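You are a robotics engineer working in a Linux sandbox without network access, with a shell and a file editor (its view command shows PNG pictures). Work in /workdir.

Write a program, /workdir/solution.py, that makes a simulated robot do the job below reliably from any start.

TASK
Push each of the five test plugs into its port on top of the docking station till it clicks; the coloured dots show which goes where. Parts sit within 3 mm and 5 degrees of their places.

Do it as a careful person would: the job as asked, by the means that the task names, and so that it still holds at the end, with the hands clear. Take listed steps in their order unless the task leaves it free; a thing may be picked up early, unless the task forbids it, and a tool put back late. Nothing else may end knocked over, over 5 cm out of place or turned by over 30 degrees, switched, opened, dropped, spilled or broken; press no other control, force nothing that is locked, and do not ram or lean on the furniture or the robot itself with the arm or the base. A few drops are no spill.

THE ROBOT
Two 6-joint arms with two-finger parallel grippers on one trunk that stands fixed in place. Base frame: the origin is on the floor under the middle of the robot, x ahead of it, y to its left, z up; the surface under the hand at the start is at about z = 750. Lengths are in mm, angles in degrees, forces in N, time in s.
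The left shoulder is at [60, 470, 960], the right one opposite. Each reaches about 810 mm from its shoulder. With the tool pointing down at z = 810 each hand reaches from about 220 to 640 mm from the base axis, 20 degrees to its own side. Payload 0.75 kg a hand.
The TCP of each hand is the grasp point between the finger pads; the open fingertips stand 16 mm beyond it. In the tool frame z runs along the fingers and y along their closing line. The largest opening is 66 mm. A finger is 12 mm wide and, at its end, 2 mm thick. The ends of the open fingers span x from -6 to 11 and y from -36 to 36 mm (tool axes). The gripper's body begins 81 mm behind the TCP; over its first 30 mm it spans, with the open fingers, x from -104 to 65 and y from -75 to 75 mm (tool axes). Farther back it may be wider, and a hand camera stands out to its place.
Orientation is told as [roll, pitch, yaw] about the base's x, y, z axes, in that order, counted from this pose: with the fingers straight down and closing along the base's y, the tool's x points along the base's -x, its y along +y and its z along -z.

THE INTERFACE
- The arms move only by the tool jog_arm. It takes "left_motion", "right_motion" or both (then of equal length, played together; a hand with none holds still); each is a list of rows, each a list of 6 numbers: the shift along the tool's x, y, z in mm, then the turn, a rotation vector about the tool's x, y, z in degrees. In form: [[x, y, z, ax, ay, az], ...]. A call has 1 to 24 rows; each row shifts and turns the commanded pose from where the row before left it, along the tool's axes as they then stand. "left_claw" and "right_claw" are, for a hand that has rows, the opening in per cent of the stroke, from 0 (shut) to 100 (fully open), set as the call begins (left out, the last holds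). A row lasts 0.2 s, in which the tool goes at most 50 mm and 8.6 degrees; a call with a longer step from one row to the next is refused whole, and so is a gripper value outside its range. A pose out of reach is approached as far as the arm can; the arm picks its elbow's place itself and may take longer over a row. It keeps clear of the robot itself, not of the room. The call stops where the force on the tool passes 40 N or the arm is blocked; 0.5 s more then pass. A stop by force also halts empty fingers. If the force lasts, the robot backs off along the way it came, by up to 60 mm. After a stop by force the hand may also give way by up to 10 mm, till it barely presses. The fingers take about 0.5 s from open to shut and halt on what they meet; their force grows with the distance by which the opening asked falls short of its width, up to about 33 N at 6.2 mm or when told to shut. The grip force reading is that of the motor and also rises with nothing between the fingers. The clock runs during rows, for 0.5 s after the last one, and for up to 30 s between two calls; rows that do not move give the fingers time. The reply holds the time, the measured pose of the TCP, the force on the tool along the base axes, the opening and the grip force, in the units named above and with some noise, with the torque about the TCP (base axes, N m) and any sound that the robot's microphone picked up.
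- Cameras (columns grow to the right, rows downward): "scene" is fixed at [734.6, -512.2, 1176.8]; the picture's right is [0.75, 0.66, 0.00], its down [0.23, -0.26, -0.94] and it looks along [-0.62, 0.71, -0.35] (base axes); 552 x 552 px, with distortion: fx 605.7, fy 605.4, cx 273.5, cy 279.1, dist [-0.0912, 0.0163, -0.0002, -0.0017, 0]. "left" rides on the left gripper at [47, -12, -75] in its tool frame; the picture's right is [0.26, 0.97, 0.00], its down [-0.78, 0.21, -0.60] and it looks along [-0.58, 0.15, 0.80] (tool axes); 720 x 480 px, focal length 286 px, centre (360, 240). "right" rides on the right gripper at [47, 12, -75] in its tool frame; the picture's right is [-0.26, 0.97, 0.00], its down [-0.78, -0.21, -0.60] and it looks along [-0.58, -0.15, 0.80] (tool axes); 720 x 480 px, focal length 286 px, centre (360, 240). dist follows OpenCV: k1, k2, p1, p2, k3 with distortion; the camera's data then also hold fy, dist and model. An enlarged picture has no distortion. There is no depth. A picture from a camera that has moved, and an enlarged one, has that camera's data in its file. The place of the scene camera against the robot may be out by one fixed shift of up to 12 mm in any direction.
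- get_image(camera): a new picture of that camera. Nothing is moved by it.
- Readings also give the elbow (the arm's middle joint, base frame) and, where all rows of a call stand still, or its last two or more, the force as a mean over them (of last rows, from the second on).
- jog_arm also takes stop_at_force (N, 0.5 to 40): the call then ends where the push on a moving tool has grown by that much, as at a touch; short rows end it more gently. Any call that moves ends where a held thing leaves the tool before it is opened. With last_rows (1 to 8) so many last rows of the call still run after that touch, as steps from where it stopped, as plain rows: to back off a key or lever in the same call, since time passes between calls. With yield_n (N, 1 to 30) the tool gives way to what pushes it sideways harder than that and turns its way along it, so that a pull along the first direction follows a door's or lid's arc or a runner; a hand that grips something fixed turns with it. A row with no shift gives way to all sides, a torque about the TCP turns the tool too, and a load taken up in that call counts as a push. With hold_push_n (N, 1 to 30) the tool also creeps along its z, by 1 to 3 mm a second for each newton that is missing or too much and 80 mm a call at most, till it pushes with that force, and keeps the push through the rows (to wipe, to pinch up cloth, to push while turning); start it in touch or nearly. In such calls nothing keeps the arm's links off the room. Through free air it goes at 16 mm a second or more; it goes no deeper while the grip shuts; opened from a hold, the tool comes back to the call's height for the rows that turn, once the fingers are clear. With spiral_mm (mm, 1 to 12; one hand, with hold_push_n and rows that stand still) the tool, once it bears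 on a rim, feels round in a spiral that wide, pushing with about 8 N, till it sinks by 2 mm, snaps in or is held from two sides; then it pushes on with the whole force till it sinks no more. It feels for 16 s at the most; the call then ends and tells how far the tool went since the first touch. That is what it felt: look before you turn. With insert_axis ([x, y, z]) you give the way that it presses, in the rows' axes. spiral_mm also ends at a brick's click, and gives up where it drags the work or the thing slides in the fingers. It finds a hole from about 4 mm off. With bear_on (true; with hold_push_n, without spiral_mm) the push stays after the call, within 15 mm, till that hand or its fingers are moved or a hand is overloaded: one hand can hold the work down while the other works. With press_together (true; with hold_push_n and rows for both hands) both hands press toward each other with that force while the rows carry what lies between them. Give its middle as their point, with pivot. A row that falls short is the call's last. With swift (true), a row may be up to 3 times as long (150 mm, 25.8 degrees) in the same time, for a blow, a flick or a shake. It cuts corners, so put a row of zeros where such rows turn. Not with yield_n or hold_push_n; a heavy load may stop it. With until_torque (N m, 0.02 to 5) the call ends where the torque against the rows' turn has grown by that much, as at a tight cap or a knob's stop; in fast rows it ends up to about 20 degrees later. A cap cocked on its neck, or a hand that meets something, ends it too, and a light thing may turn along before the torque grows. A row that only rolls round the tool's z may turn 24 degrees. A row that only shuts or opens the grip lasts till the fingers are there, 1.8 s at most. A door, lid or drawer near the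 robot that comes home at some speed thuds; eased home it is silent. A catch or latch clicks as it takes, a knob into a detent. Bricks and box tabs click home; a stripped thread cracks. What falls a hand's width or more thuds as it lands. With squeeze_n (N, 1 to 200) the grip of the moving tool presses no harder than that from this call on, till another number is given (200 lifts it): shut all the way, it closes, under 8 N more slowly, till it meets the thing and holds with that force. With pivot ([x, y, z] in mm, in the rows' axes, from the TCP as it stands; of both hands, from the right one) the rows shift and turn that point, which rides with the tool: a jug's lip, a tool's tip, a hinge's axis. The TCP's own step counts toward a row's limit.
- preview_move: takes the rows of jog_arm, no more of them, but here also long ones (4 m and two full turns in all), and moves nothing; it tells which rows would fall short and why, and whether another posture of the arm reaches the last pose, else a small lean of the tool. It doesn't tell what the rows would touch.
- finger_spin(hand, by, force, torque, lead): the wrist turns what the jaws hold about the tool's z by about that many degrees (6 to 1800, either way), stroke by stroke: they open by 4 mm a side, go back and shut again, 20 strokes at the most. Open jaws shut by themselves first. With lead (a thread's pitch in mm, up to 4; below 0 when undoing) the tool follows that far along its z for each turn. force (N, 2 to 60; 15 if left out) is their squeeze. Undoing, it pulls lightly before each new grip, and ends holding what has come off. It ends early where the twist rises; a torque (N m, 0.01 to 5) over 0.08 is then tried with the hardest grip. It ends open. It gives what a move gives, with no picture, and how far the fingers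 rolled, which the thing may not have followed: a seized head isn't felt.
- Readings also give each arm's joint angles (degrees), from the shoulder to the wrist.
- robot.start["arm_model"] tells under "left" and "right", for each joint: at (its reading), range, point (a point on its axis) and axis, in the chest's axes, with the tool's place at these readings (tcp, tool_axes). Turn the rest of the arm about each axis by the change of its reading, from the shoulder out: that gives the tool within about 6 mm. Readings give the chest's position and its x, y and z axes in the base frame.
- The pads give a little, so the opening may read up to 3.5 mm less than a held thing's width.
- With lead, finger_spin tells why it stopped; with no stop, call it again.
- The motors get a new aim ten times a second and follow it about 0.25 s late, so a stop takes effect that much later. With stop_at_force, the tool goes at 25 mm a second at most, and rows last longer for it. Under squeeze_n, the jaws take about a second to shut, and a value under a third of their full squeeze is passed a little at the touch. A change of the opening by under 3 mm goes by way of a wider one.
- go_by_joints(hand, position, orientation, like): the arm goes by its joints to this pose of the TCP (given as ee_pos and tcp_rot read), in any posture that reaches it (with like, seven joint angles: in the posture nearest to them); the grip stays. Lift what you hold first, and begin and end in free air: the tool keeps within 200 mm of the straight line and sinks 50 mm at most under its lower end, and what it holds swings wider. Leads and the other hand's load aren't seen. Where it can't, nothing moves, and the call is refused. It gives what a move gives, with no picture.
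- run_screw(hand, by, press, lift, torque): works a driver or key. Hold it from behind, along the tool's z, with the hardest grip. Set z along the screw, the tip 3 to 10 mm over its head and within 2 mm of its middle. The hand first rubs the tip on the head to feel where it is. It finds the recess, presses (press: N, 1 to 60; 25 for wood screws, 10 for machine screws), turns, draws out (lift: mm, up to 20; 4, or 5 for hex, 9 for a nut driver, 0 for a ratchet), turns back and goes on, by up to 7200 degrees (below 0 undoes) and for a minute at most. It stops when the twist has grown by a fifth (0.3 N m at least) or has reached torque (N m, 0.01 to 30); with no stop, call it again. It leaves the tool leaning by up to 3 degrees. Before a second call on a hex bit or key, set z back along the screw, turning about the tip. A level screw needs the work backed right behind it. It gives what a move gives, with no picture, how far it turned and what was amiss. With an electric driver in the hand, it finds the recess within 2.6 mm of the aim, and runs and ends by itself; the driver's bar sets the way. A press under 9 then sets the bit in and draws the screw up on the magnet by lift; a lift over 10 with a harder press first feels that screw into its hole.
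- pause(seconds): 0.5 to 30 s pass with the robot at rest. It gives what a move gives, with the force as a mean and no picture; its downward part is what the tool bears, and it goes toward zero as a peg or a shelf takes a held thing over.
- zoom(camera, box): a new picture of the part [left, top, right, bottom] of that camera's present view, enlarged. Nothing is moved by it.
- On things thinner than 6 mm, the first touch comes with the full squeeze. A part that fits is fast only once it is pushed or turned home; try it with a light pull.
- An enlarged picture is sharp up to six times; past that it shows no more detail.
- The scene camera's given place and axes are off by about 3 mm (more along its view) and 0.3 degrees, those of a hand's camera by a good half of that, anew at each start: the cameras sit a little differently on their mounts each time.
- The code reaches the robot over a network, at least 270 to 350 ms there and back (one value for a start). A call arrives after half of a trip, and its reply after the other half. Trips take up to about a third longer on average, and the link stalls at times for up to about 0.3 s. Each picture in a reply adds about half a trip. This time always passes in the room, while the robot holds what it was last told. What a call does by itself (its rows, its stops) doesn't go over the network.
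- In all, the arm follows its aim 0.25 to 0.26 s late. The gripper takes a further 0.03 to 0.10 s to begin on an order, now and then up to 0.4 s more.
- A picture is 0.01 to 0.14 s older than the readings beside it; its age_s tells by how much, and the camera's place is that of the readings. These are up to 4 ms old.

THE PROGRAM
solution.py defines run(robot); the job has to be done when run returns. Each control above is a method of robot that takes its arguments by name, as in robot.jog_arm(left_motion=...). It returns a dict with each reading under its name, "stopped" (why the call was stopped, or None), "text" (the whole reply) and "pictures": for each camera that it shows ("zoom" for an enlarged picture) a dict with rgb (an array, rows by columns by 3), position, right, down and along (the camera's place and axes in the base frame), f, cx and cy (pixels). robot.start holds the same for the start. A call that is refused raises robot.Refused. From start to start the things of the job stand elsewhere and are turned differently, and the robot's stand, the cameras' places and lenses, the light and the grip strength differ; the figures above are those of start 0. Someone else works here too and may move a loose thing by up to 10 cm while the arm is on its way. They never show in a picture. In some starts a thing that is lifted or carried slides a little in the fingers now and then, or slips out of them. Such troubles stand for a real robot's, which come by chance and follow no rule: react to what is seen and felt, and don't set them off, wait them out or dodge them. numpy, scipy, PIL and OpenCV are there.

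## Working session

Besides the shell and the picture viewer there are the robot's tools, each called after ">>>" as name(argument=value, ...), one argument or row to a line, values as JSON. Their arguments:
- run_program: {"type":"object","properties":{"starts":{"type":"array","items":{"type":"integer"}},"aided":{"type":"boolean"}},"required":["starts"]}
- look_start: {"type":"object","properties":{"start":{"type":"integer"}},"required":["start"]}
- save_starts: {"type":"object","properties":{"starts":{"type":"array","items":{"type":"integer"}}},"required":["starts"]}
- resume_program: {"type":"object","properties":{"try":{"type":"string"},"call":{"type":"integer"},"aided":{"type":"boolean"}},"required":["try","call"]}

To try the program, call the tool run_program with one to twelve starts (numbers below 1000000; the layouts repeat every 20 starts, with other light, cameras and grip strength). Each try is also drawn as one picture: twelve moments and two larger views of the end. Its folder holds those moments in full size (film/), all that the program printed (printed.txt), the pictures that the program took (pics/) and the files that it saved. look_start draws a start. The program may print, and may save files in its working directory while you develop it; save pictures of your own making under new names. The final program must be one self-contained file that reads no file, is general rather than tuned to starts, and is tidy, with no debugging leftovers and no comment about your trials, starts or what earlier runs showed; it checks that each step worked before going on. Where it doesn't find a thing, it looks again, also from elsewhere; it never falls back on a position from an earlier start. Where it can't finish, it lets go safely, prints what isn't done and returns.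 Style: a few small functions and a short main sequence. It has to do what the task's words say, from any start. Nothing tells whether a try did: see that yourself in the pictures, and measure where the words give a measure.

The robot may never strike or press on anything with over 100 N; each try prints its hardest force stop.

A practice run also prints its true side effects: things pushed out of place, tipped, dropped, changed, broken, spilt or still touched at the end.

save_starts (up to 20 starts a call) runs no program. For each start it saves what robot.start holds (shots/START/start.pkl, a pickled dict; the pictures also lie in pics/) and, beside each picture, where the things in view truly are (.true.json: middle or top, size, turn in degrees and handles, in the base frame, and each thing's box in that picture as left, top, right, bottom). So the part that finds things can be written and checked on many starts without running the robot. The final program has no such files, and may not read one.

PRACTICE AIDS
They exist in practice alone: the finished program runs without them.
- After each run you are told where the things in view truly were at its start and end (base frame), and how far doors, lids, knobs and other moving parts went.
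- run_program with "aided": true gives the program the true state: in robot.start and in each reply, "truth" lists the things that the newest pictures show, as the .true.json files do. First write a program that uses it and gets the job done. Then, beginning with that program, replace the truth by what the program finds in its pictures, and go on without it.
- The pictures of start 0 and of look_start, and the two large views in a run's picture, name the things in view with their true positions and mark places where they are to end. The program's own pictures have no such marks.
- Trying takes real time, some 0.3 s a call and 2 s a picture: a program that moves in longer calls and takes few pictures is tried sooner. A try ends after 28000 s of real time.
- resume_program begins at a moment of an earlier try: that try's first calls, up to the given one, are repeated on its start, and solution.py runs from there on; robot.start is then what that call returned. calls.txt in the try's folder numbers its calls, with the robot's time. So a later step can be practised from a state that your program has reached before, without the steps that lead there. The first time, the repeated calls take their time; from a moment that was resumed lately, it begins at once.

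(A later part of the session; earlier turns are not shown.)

```bash
cd /workdir; grep -v -e 'jog.* w [0-9.]*  *$' -e miss -e '\[view' runs/006_start5/dbg.txt | sed "s/'size[^]]*], //; s/'name': //" | cut -c1-330
```

```text
   5.0 dock right [ -4.31  -3.89  -0.11 -23.95  65.69 -16.67]
   5.0 calibrated [array([0., 0., 0., 0., 0., 0., 0., 0., 0.]), array([ 0.  , -0.46, -1.08,  4.67,  0.21,  0.04,  0.  ,  0.01, -0.08])] [358.41 -28.1  835.94] [ 0.    0.   -0.18] cost 2.13 1
   9.0 dock right [ 0.34 -1.88  0.3  -3.46 -0.73  2.78]
   9.0 calibrated [array([0., 0., 0., 0., 0., 0., 0., 0., 0.]), array([-0.01,  0.26, -1.91,  5.53,  1.28, -2.03, -0.04,  0.12, -0.16])] [349.8  -27.96 835.96] [0.  0.  2.1] cost 4.42 2
  14.9 dock right [-0.06 -1.62  0.11  1.77  1.65  2.51]
  14.9 calibrated [array([0., 0., 0., 0., 0., 0., 0., 0., 0.]), array([-0.02, -0.11, -1.22,  6.05,  1.51, -0.4 , -0.83,  0.75, -0.14])] [346.45 -28.87 836.16] [0.   0.   0.52] cost 8.02 3
  21.3 dock right [ 0.24 -0.09 -0.    1.35  1.13  1.2 ]
  21.3 calibrated [array([0., 0., 0., 0., 0., 0., 0., 0., 0.]), array([-0.03, -0.41, -0.64,  6.05,  1.28, -0.4 , -1.48, -0.22, -0.38])] [346.44 -30.97 836.1 ] [0.   0.   0.49] cost 9.36 4
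  34.6 dock left [ 1.01  3.73  2.01 12.9  -3.85 -7.4 ]
  34.6 calibrated [array([ 0.94, -0.54, -0.07, -2.49, -2.19, -3.71,  0.4 ,  0.18,  0.07]), array([-2.69, -0.43, -0.61,  6.02,  1.28, -0.4 , -1.54, -0.29, -0.42])] [366.6  -44.95 836.16] [ 0.    0.   -2.16] cost 15.96 5
  41.1 dock left [ 0.44 -1.23  0.63  3.2   0.56 -0.29]
  41.1 calibrated [array([ 1.49, -1.19,  1.02, -2.6 , -2.48, -2.06, -0.87,  0.64,  0.24]), array([-2.36, -0.62, -0.24,  6.02,  1.1 , -1.19, -1.72, -0.21, -0.62])] [363.51 -44.22 836.06] [ 0.    0.   -1.02] cost 23.34 6
  47.8 dock left [ 0.23  0.01  0.19 -0.75 -0.07 -1.01]
  47.8 calibrated [array([ 1.4 , -1.08,  0.81, -2.56, -2.42, -2.2 , -0.88,  0.09,  0.17]), array([-2.46, -0.66, -0.18,  6.02,  1.08, -1.3 , -1.74, -0.2 , -0.64])] [364.15 -44.92 836.06] [ 0.  0. -1.] cost 24.3 7
  47.8 ===== green left 0.77 35.0 [ 0.    2.74 25.52] [-0.   -0.34 -0.94]
  76.0 TRUTH [{'green network test plug', 'centre': [435.0, 289.0, 771.0], 'yaw': -30.0, 'tilt': 0, 'foot_top_z': [750.0, 793.0]}]
  78.3 TRUTH [{'green network test plug', 'centre': [435.0, 292.0, 793.0], 'yaw': -30.0, 'tilt': 1, 'foot_top_z': [771.0, 815.0]}]
  97.3 TRUTH [{'green network test plug', 'centre': [360.0, -47.0, 867.0], 'yaw': 90.0, 'tilt': 1, 'foot_top_z': [845.0, 888.0]}]
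 125.4 TRUTH [{'green network test plug', 'centre': [361.0, -47.0, 857.0], 'yaw': 90.0, 'tilt': 1, 'foot_top_z': [836.0, 879.0]}]
 133.9       jog l 2 {'hold_push_n': 20, 'spiral_mm': 5, 'insert_axis': [0.34202014332566866, -0.0, 0.9396926207859083]} [359.76 -44.03 865.17] F [ 1.3 -7.   4.2] w 13.9 stopped in row 2 (left hand): it sank and bears again, or is held from two sides; the commanded pose is now the measured one the left tool went since the first 
 133.9 TRUTH [{'green network test plug', 'centre': [360.0, -47.0, 845.0], 'yaw': 90.0, 'tilt': 2, 'foot_top_z': [823.0, 866.0]}]
 138.0 TRUTH [{'green network test plug', 'centre': [360.0, -47.0, 845.0], 'yaw': 90.0, 'tilt': 1, 'foot_top_z': [823.0, 866.0]}]
 138.0 ===== yellow left 0.07 32.0 [ 0.  0. 26.] [ 0.  0. -1.]
 157.4 TRUTH [{'yellow video test plug', 'centre': [349.0, 195.0, 769.0], 'yaw': -152.0, 'tilt': 2, 'foot_top_z': [750.0, 787.0]}]
 159.8 TRUTH [{'yellow video test plug', 'centre': [347.0, 196.0, 791.0], 'yaw': -152.0, 'tilt': 2, 'foot_top_z': [772.0, 809.0]}]
 173.7 TRUTH [{'yellow video test plug', 'centre': [361.0, -2.0, 863.0], 'yaw': -90.0, 'tilt': 1, 'foot_top_z': [844.0, 881.0]}]
 207.3 TRUTH [{'yellow video test plug', 'centre': [362.0, -3.0, 857.0], 'yaw': -90.0, 'tilt': 0, 'foot_top_z': [839.0, 876.0]}]
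 213.9       jog l 2 {'hold_push_n': 20, 'spiral_mm': 5, 'insert_axis': [-0.0, -0.0, 1.0]} [364.86  -1.19 862.5 ] F [  9.2 -13.4   6.7] w 10.7 stopped in row 2 (left hand): it sank and bears again, or is held from two sides; the commanded pose is now the measured one the left tool went since the first touch: [-2.7, 0.8, -8.8] | 
 213.9 TRUTH [{'yellow video test plug', 'centre': [360.0, -4.0, 845.0], 'yaw': -90.0, 'tilt': 0, 'foot_top_z': [827.0, 864.0]}]
 218.2 TRUTH [{'yellow video test plug', 'centre': [360.0, -4.0, 845.0], 'yaw': -90.0, 'tilt': 0, 'foot_top_z': [827.0, 864.0]}]
 218.2 ===== blue left 1.73 28.0 [-4.   -0.   23.93] [ 0.5  -0.   -0.87]
 238.9 TRUTH [{'blue charging test plug', 'centre': [324.0, 141.0, 783.0], 'yaw': -1.0, 'tilt': 1, 'foot_top_z': [765.0, 800.0]}]
 241.2 TRUTH [{'blue charging test plug', 'centre': [324.0, 143.0, 805.0], 'yaw': 0.0, 'tilt': 1, 'foot_top_z': [788.0, 822.0]}]
 257.5 TRUTH [{'blue charging test plug', 'centre': [360.0, -90.0, 867.0], 'yaw': -90.0, 'tilt': 1, 'foot_top_z': [849.0, 884.0]}]
 286.4 TRUTH [{'blue charging test plug', 'centre': [359.0, -90.0, 853.0], 'yaw': -90.0, 'tilt': 1, 'foot_top_z': [836.0, 870.0]}]
 291.6       jog l 2 {'hold_push_n': 20, 'spiral_mm': 5, 'insert_axis': [0.49999999999999994, -0.0, 0.8660254037844387]} [364.52 -90.3  862.44] F [0.5 1.4 3.9] w 6.6 stopped in row 2 (left hand): it sank and bears again, or is held from two sides; the commanded pose is now the measured one the left tool went since the first touc
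 291.6 TRUTH [{'blue charging test plug', 'centre': [360.0, -94.0, 847.0], 'yaw': -90.0, 'tilt': 2, 'foot_top_z': [829.0, 864.0]}]
 295.8 TRUTH [{'blue charging test plug', 'centre': [360.0, -94.0, 847.0], 'yaw': -90.0, 'tilt': 1, 'foot_top_z': [829.0, 864.0]}]
 295.8 ===== red left 0.0 29.0 [ 0.  0. 29.] [ 0.  0. -1.]
 318.4 TRUTH [{'red usb test plug', 'centre': [404.0, 137.0, 785.0], 'yaw': -2.0, 'tilt': 1, 'foot_top_z': [764.0, 807.0]}]
 320.8 TRUTH [{'red usb test plug', 'centre': [404.0, 137.0, 806.0], 'yaw': -2.0, 'tilt': 1, 'foot_top_z': [784.0, 827.0]}]
 336.1 TRUTH [{'red usb test plug', 'centre': [360.0, 40.0, 867.0], 'yaw': 90.0, 'tilt': 0, 'foot_top_z': [846.0, 889.0]}]
 363.4 TRUTH [{'red usb test plug', 'centre': [361.0, 40.0, 861.0], 'yaw': 90.0, 'tilt': 0, 'foot_top_z': [839.0, 882.0]}]
 368.4       jog l 2 {'hold_push_n': 20, 'spiral_mm': 5, 'insert_axis': [-0.0, -0.0, 1.0]} [364.59  42.77 866.56] F [-1.1  2.9  0.9] w 7.7 stopped in row 2 (left hand): it sank and bears again, or is held from two sides; the commanded pose is now the measured one the left tool went since the first touch: [0.1, -0.4, -4.3] | hear
 368.4 TRUTH [{'red usb test plug', 'centre': [360.0, 38.0, 848.0], 'yaw': 90.0, 'tilt': 0, 'foot_top_z': [827.0, 870.0]}]
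 372.6 TRUTH [{'red usb test plug', 'centre': [360.0, 38.0, 848.0], 'yaw': 90.0, 'tilt': 0, 'foot_top_z': [827.0, 870.0]}]
 372.6 ===== white left 4.09 31.0 [ 0.   11.93 23.14] [-0.   -0.77 -0.64]
 396.9 TRUTH [{'white audio test plug', 'centre': [387.0, 269.0, 756.0], 'yaw': 166.0, 'tilt': 90, 'foot_top_z': [749.0, 763.0]}]
 399.2 TRUTH [{'white audio test plug', 'centre': [383.0, 270.0, 776.0], 'yaw': 166.0, 'tilt': 90, 'foot_top_z': [769.0, 783.0]}]
 415.9 TRUTH [{'white audio test plug', 'centre': [354.0, -135.0, 859.0], 'yaw': 77.0, 'tilt': 1, 'foot_top_z': [838.0, 880.0]}]
 421.5       jog r 20  [ 253.54 -295.19  977.43] F [-8.3  0.7 -4.6] w 66.0 stopped in row 18 (right hand): the arm was blocked; the commanded pose is now the measured one stops so far: 1 | stopped in row 18 (right hand): the arm was blocked; the commanded pose is now the measured one
 425.7       jog r 18  [ 323.7  -379.98 1003.87] F [-7.  -1.1 -4.6] w 66.0  right hand out of reach, approached as far as the arm can: row 14 (row 14: joint 6 at its end (1 is at the shoulder); short by 11.0 mm and 4.0 degrees) | stops so far: 1
 427.2       jog l 3  [ 353.7  -129.56  879.76] F [-4.5 12.9  8.9] w 9.1  stops so far: 1
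 428.4       jog l 1  [ 353.81 -130.56  879.77] F [ 1.4 -2.2 11.2] w 9.1  stops so far: 1
 429.5       jog l 1  [ 353.92 -130.37  879.77] F [ 2.8 -1.9 11.8] w 9.1  stops so far: 1
 430.7       jog l 1  [ 353.39 -129.71  879.77] F [  6.8 -14.1  14.2] w 9.1  stops so far: 1
 431.7       jog l 1  [ 353.09 -129.51  879.82] F [ 4.7 -4.  14.2] w 9.1  stops so far: 1
 432.8       jog l 1  [ 353.01 -129.52  879.83] F [ 2.1  2.9 15.4] w 9.1  stops so far: 1
 433.9       jog l 1  [ 352.95 -129.2   879.59] F [ 0.   8.8 16.3] w 9.1  stops so far: 1
 435.0       jog l 1  [ 352.51 -129.24  879.44] F [ 5.2 -9.9 20.5] w 9.1  stops so far: 1
 436.0       jog l 1  [ 352.6  -129.43  879.35] F [ 3.  -5.9 23.2] w 9.1  stops so far: 1
 436.0 TRUTH [{'white audio test plug', 'centre': [353.0, -137.0, 856.0], 'yaw': 76.0, 'tilt': 1, 'foot_top_z': [835.0, 878.0]}]
 453.9       jog l 2 {'hold_push_n': 20, 'spiral_mm': 5, 'insert_axis': [0.7660444431189779, 1.6514000832979033e-17, 0.6427876096865391]} [ 324.65 -133.56  778.07] F [ 6.4 -6.5 12.5] w 9.8  the left tool went since the first touch: [-28.2, -3.9, -102.0] | stops so far: 1
 453.9 TRUTH [{'white audio test plug', 'centre': [320.0, -139.0, 759.0], 'yaw': 61.0, 'tilt': 66, 'foot_top_z': [745.0, 774.0]}]
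 456.3       jog l 4 {'left_claw': 33.03030303030303} [ 320.99 -137.43  779.02] F [ 6.1 -8.7  9.7] w 20.9  stops so far: 1
 458.0       jog l 4  [ 315.11 -131.82  782.48] F [  4.9 -12.6  -2.3] w 21.4  stops so far: 1
 458.0 TRUTH [{'white audio test plug', 'centre': [319.0, -147.0, 756.0], 'yaw': 54.0, 'tilt': 90, 'foot_top_z': [748.0, 763.0]}]
```

```bash
cd /workdir; ls; ls src runs; wc -l src/*; cat src/p1_base.py src/p2_see.py
```

```text
arm0.py
dbgp.py
dev.py
e1.py
e2.py
e3.py
e4.py
fits.pkl
kin.py
lib0.py
mont.py
pics
runs
shots
show_truth.py
solution.py
src
start0
t1.py
t2.py
t3.py
t4.py
t5.py
t6.py
t7.py
t8.py
v
vis.py
runs:
002_start0
003_start0
003_start9
004_start0
004_start9
005_start9
006_start5

src:
dbg.py
p1_base.py
p2_see.py
p3_arm.py
p4_plan.py
p5_cell.py
   17 src/dbg.py
   85 src/p1_base.py
  195 src/p2_see.py
  192 src/p3_arm.py
  118 src/p4_plan.py
   80 src/p5_cell.py
  687 total
"""Pushes the five test plugs into their ports on the docking station.

Lengths are in mm, angles in degrees, poses are 4 x 4 matrices. The arms are calibrated against
the dock, and each plug is measured on the table, in the fingers and above its port.
"""
import itertools
from collections import namedtuple

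import cv2
import numpy as np
from scipy.ndimage import gaussian_filter1d, map_coordinates
from scipy.optimize import least_squares
from scipy.spatial.transform import Rotation

TABLE_Z = 750.0
DOCK_HEIGHT = 86.0
UP = np.array([0.0, 0.0, 1.0])
DOWN = np.diag([-1.0, 1.0, -1.0])

# A plug's frame: origin where the tip leaves the body, z towards its back, x along its wide side.
# The dock's frame: origin in the middle of its top, y along the row of ports, z up.
Kind = namedtuple("Kind", "body tip port_y rim hue")
KINDS = {
    "green": Kind((15.0, 14.0, 28.0), (11.7, 8.0, 15.0), 0.0, (5.0, 6.97), (135, 32)),
    "yellow": Kind((21.0, 12.0, 28.0), (14.0, 4.5, 9.0), 45.0, (3.2, 8.13), (51, 12)),
    "blue": Kind((14.0, 8.0, 27.0), (8.3, 2.5, 7.0), -45.0, (2.2, 5.23), (218, 18)),
    "red": Kind((18.0, 9.0, 31.0), (12.0, 4.5, 12.0), 90.0, (3.2, 7.11), (0, 17)),
    "white": Kind((11.0, 11.0, 28.0), (3.5, 3.5, 14.0), -90.0, (2.63, 2.63), None),
}


class Failed(Exception):
    """A step did not work out."""


# ---------------------------------------------------------------- geometry

inv = np.linalg.inv
norm = np.linalg.norm


def unit(v):
    return v / np.maximum(norm(v, axis=-1, keepdims=True), 1e-9)


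def turn(vector):
    return Rotation.from_rotvec(np.array(vector, float), degrees=True).as_matrix()


def rotvec(R):
    return Rotation.from_matrix(R[:3, :3]).as_rotvec(degrees=True)


def frame(R=np.eye(3), p=(0, 0, 0)):
    T = np.eye(4)
    T[:3, :3], T[:3, 3] = R, p
    return T


def shift(x=0.0, y=0.0, z=0.0):
    return frame(p=(x, y, z))


def spin(x=0.0, y=0.0, z=0.0):
    return frame(turn([x, y, z]))


def apply(T, points):
    return np.asarray(points, float) @ T[:3, :3].T + T[:3, 3]


def nudged(T, step):
    """T turned about its own origin by step[:3] and shifted by step[3:], in the outer axes."""
    return frame(turn(step[:3]) @ T[:3, :3], T[:3, 3] + step[3:])


def gap(A, B):
    """The step that nudges B onto A."""
    return np.r_[rotvec(A[:3, :3] @ B[:3, :3].T), A[:3, 3] - B[:3, 3]]


def circle(count):
    a = np.linspace(0, 2 * np.pi, count, endpoint=False)
    return np.c_[np.cos(a), np.sin(a), 0 * a]


# ---------------------------------------------------------------- pictures

class View:
    """A picture with the pose of its camera."""

    def __init__(self, picture, pose):
        self.rgb = np.asarray(picture["rgb"])
        self.f = picture["f"]
        self.centre = np.array([picture["cx"], picture["cy"]]) - 0.5
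        self.pose, self.eye = pose, pose[:3, 3]
        smooth = cv2.GaussianBlur(self.rgb.astype(np.float32) / 255, (0, 0), 0.7)
        self.hsv = cv2.cvtColor(smooth, cv2.COLOR_RGB2HSV)

    def project(self, points):
        c = (points - self.eye) @ self.pose[:3, :3]
        return c[..., :2] / np.maximum(c[..., 2:], 1.0) * self.f + self.centre

    def ray(self, uv):
        d = (np.asarray(uv, float) - self.centre) / self.f
        return np.concatenate([d, np.ones(d.shape[:-1] + (1,))], -1) @ self.pose[:3, :3].T

    def at_height(self, uv, z):
        d = self.ray(uv)
        return self.eye + d * (z - self.eye[2]) / np.minimum(d[..., 2:], -1e-3)

    def inside(self, uv, margin=4):
        return ((uv > margin) & (uv < np.array(self.rgb.shape[1::-1]) - 1 - margin)).all(-1)

    def across(self, points, normals):
        """For edges in the planes through the eye with these normals: their pixels, their normals
        in the picture and the pixels per mm across them."""
        n = normals @ self.pose[:3, :2]
        depth = np.maximum((points - self.eye) @ self.pose[:3, 2], 1.0)
        return self.project(points), unit(n), self.f / depth / np.maximum(norm(n, axis=1), 0.1)


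def camera_pose(picture):
    axes = np.array([picture["right"], picture["down"], picture["along"]]).T
    return frame(Rotation.from_matrix(axes).as_matrix(), picture["position"])


def profiles(image, uv, normals, reach):
    """Samples the image every half pixel along the normals."""
    s = np.arange(-2 * reach - 5, 2 * reach + 5, 0.5)
    at = uv[:, None] + s[:, None] * normals[:, None]
    return s, map_coordinates(image, [at[..., 1], at[..., 0]], output=float, order=1, mode="nearest")


def peaks(response, s, reach, gate=1.0):
    """The place and the height of the best peak near the middle of each profile."""
    rows = np.arange(len(response))
    i = (response * gate * np.exp(-0.5 * (s / reach) ** 2)).argmax(1)
    height = (response * gate)[rows, i]
    for _ in range(3):
        i = np.clip(i, 2, len(s) - 3)
        i = i + np.stack([response[rows, i + k] for k in (-1, 0, 1)]).argmax(0) - 1
    a, b, c = (response[rows, i + k] for k in (-1, 0, 1))
    place = s[i] + 0.5 * np.clip(0.5 * (a - c) / np.minimum(a - 2 * b + c, -1e-9), -1, 1)
    return place, height * (abs(place) < 2 * reach)


# Edge points of a model, found in a picture: each lies `miss` mm off along its normal, and a
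# pixel there is 1 / scale mm. Blur makes bright edges (`swell`) seem to stand further out.
Edges = namedtuple("Edges", "points normals miss scale swell")


def fit_pose(measure, pose, prior, spread, reaches, noise=0.35):
    """Moves the pose until the edges that measure(pose, reach) finds lie on the model. `spread`
    is how far it may stray from the prior, about and along the prior's own axes.
    Returns the pose, the number of edge points that fit and their information matrix."""
    stiff = np.kron(np.eye(2), prior[:3, :3].T) / np.array(spread, float)[:, None]
    stiff = np.block([[stiff.T @ stiff, np.zeros((6, 1))], [np.zeros(6), 1 / 0.3 ** 2]])
    for reach in reaches:
        e = measure(pose, reach)
        if len(e.miss) < 12:
            return pose, 0, stiff[:6, :6]
        J = np.c_[np.radians(np.cross(e.points - pose[:3, 3], e.normals)), e.normals]
        J = np.c_[J * e.scale[:, None], e.swell]
        step, astray = np.zeros(7), np.r_[gap(pose, prior), 0]
        for width in np.geomspace(max(reach * np.median(e.scale), 1), 2 * noise, 8):
            left = e.miss * e.scale - J @ step
            weight = 0.25 / noise ** 2 / (1 + (left / width) ** 2) ** 2
            info = J.T @ (J * weight[:, None]) + stiff
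            step = np.linalg.solve(info, J.T @ (weight * e.miss * e.scale) - stiff @ astray)
        pose = nudged(pose, step[:6])
    return pose, int((abs(left) < 2.5 * noise).sum()), inv(inv(info)[:6, :6])


def colour_mask(view, name, least):
    h, s, v = view.hsv.transpose(2, 0, 1)
    if name == "white":
        return (s < 0.2) & (v > 0.35)
    hue, width = KINDS[name].hue
    return (abs((h - hue + 180) % 360 - 180) < width) & (s > least) & (v > 0.12)


def blobs(mask, least):
    """The outlines of the patches of a mask."""
    found = cv2.findContours(mask.astype(np.uint8), cv2.RETR_LIST, cv2.CHAIN_APPROX_NONE)[0]
    return [c[:, 0].astype(np.float32) for c in found if cv2.contourArea(c, True) < -least]


# ---------------------------------------------------------------- the dock

DOT_X, DOT_RADIUS, RIM_Z = -10.57, 3.58, 0.4
LABEL_X, LABEL_Z = -15.0, (-6.5, -33.5)


def dock_marks():
    """Rows of point, outward normal, face normal, and 1 for a thin line or 0 for an edge."""
    marks = []
    for name, kind in KINDS.items():
        (hx, hy), y = kind.rim, kind.port_y
        for n in circle(20):
            marks.append([*(n * DOT_RADIUS + [DOT_X, y, 0]), *n, *UP, 0])
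            if name == "white":
                marks.append([*(n * hx + [0, y, RIM_Z]), *n, *UP, 1])
        for s in (-1, 1) if name != "white" else ():
            marks += [[s * hx, y + t, RIM_Z, s, 0, 0, *UP, 1] for t in np.linspace(1.2 - hy, hy - 1.2, 9)]
            marks += [[t, y + s * hy, RIM_Z, 0, s, 0, *UP, 1] for t in np.linspace(1.2 - hx, hx - 1.2, 4)]
    for y, (z, s) in itertools.product(np.arange(-110, 111, 10), zip(LABEL_Z, (1, -1))):
        marks.append([LABEL_X, y, z, 0, 0, s, -1, 0, 0, 0])
    return np.array(marks, float)


DOCK_MARKS = dock_marks()


def dock_edges(view, dock, reach):
    points = apply(dock, DOCK_MARKS[:, :3])
    out, face = (DOCK_MARKS[:, k:k + 3] @ dock[:3, :3].T for k in (3, 6))
    sight = unit(points - view.eye)
    normals = unit(np.cross(np.cross(out, face), sight))
    normals *= np.sign((normals * out).sum(1))[:, None]
    uv, n, scale = view.across(points, normals)
    seen = view.inside(uv) & ((sight * face).sum(1) < -0.17)
    size = np.median(scale[seen]) if seen.any() else 1.0
    reach, line, blur = max(reach * size, 1.2), DOCK_MARKS[:, 9] > 0, max(1.4, 0.5 * size)
    s, grey = profiles(view.rgb.max(2), uv, n, reach)
    ridge = -gaussian_filter1d(grey, blur, order=2) * blur ** 2 * 3
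    edge = -gaussian_filter1d(grey, 1.6, order=1) * 1.6
    place, height = peaks(np.where(line[:, None], ridge, edge), s, reach)
    seen &= height > 0.15 * (np.percentile(grey, 25, axis=1) + 15)
    return Edges(points[seen], normals[seen], (place / scale)[seen], scale[seen], ~line[seen])


def dot_spots(view, z):
    """Round patches of the dots' size and colours, as (name, place at height z)."""
    value = view.hsv[..., 2]
    bright = value > 0.7 * cv2.dilate(value, np.ones((7, 7)))
    spots = []
    for name in KINDS:
        for outline in blobs(colour_mask(view, name, 0.3) & bright, 3):
            flat = view.at_height(outline, z)
            middle, sides, _ = cv2.minAreaRect(flat[:, :2].astype(np.float32))
            if 3.5 < min(sides) and max(sides) < 11:
                spots.append((name, np.r_[middle, z]))
    return spots


def dock_guesses(view, expected, slack):
    """Level poses of the dock that put several dots on patches of their colours, best first."""
    spots = dot_spots(view, expected[2, 3])
    guesses = {}
    for (a, p), (b, q) in itertools.combinations(spots, 2):
        if a == b or not 0.8 < norm(p - q) / abs(KINDS[a].port_y - KINDS[b].port_y) < 1.25:
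            continue
        pitch = (p - q) / (KINDS[a].port_y - KINDS[b].port_y)
        middle = p - pitch * KINDS[a].port_y
        hits = [i for i, (c, r) in enumerate(spots) if norm(middle + pitch * KINDS[c].port_y - r) < 5]
        y = unit(pitch)
        pose = frame(np.c_[np.cross(y, UP), y, UP], middle) @ shift(x=-DOT_X)
        if norm(gap(pose, expected)) < slack:
            guesses[tuple(hits)] = pose
    best = sorted(guesses, key=len, reverse=True)[:5]
    return [(guesses[hits], [spots[i] for i in hits]) for hits in best]


def fit_dock(view, pose, spread, reaches):
    return fit_pose(lambda T, reach: dock_edges(view, T, reach), pose, pose, spread, reaches)


def find_dock(view, expected, slack):
    """The dock's pose as this picture shows it and its information matrix, or None."""
    fits = [fit_dock(view, expected, (2, 2, 2, 5, 5, 5), (3, 2, 1, 0.5, 0.4))]
    for pose, spots in dock_guesses(view, expected, slack):
        dots = np.array([[DOT_X, KINDS[name].port_y, 0] for name, _ in spots])
        uv = view.project(np.array([p for _, p in spots]))
        step = least_squares(lambda x: np.r_[(view.project(apply(nudged(pose, x), dots)) - uv).ravel(),
                                             x[:3] / 3, x[3:] / 10], np.zeros(6)).x
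        fits.append(fit_dock(view, nudged(pose, step), (4, 4, 4, 10, 10, 10), (1.5, 1, 0.6, 0.4)))
    pose, count, info = max(fits, key=lambda fit: fit[1])
    return (pose, info) if count >= 60 else None
```

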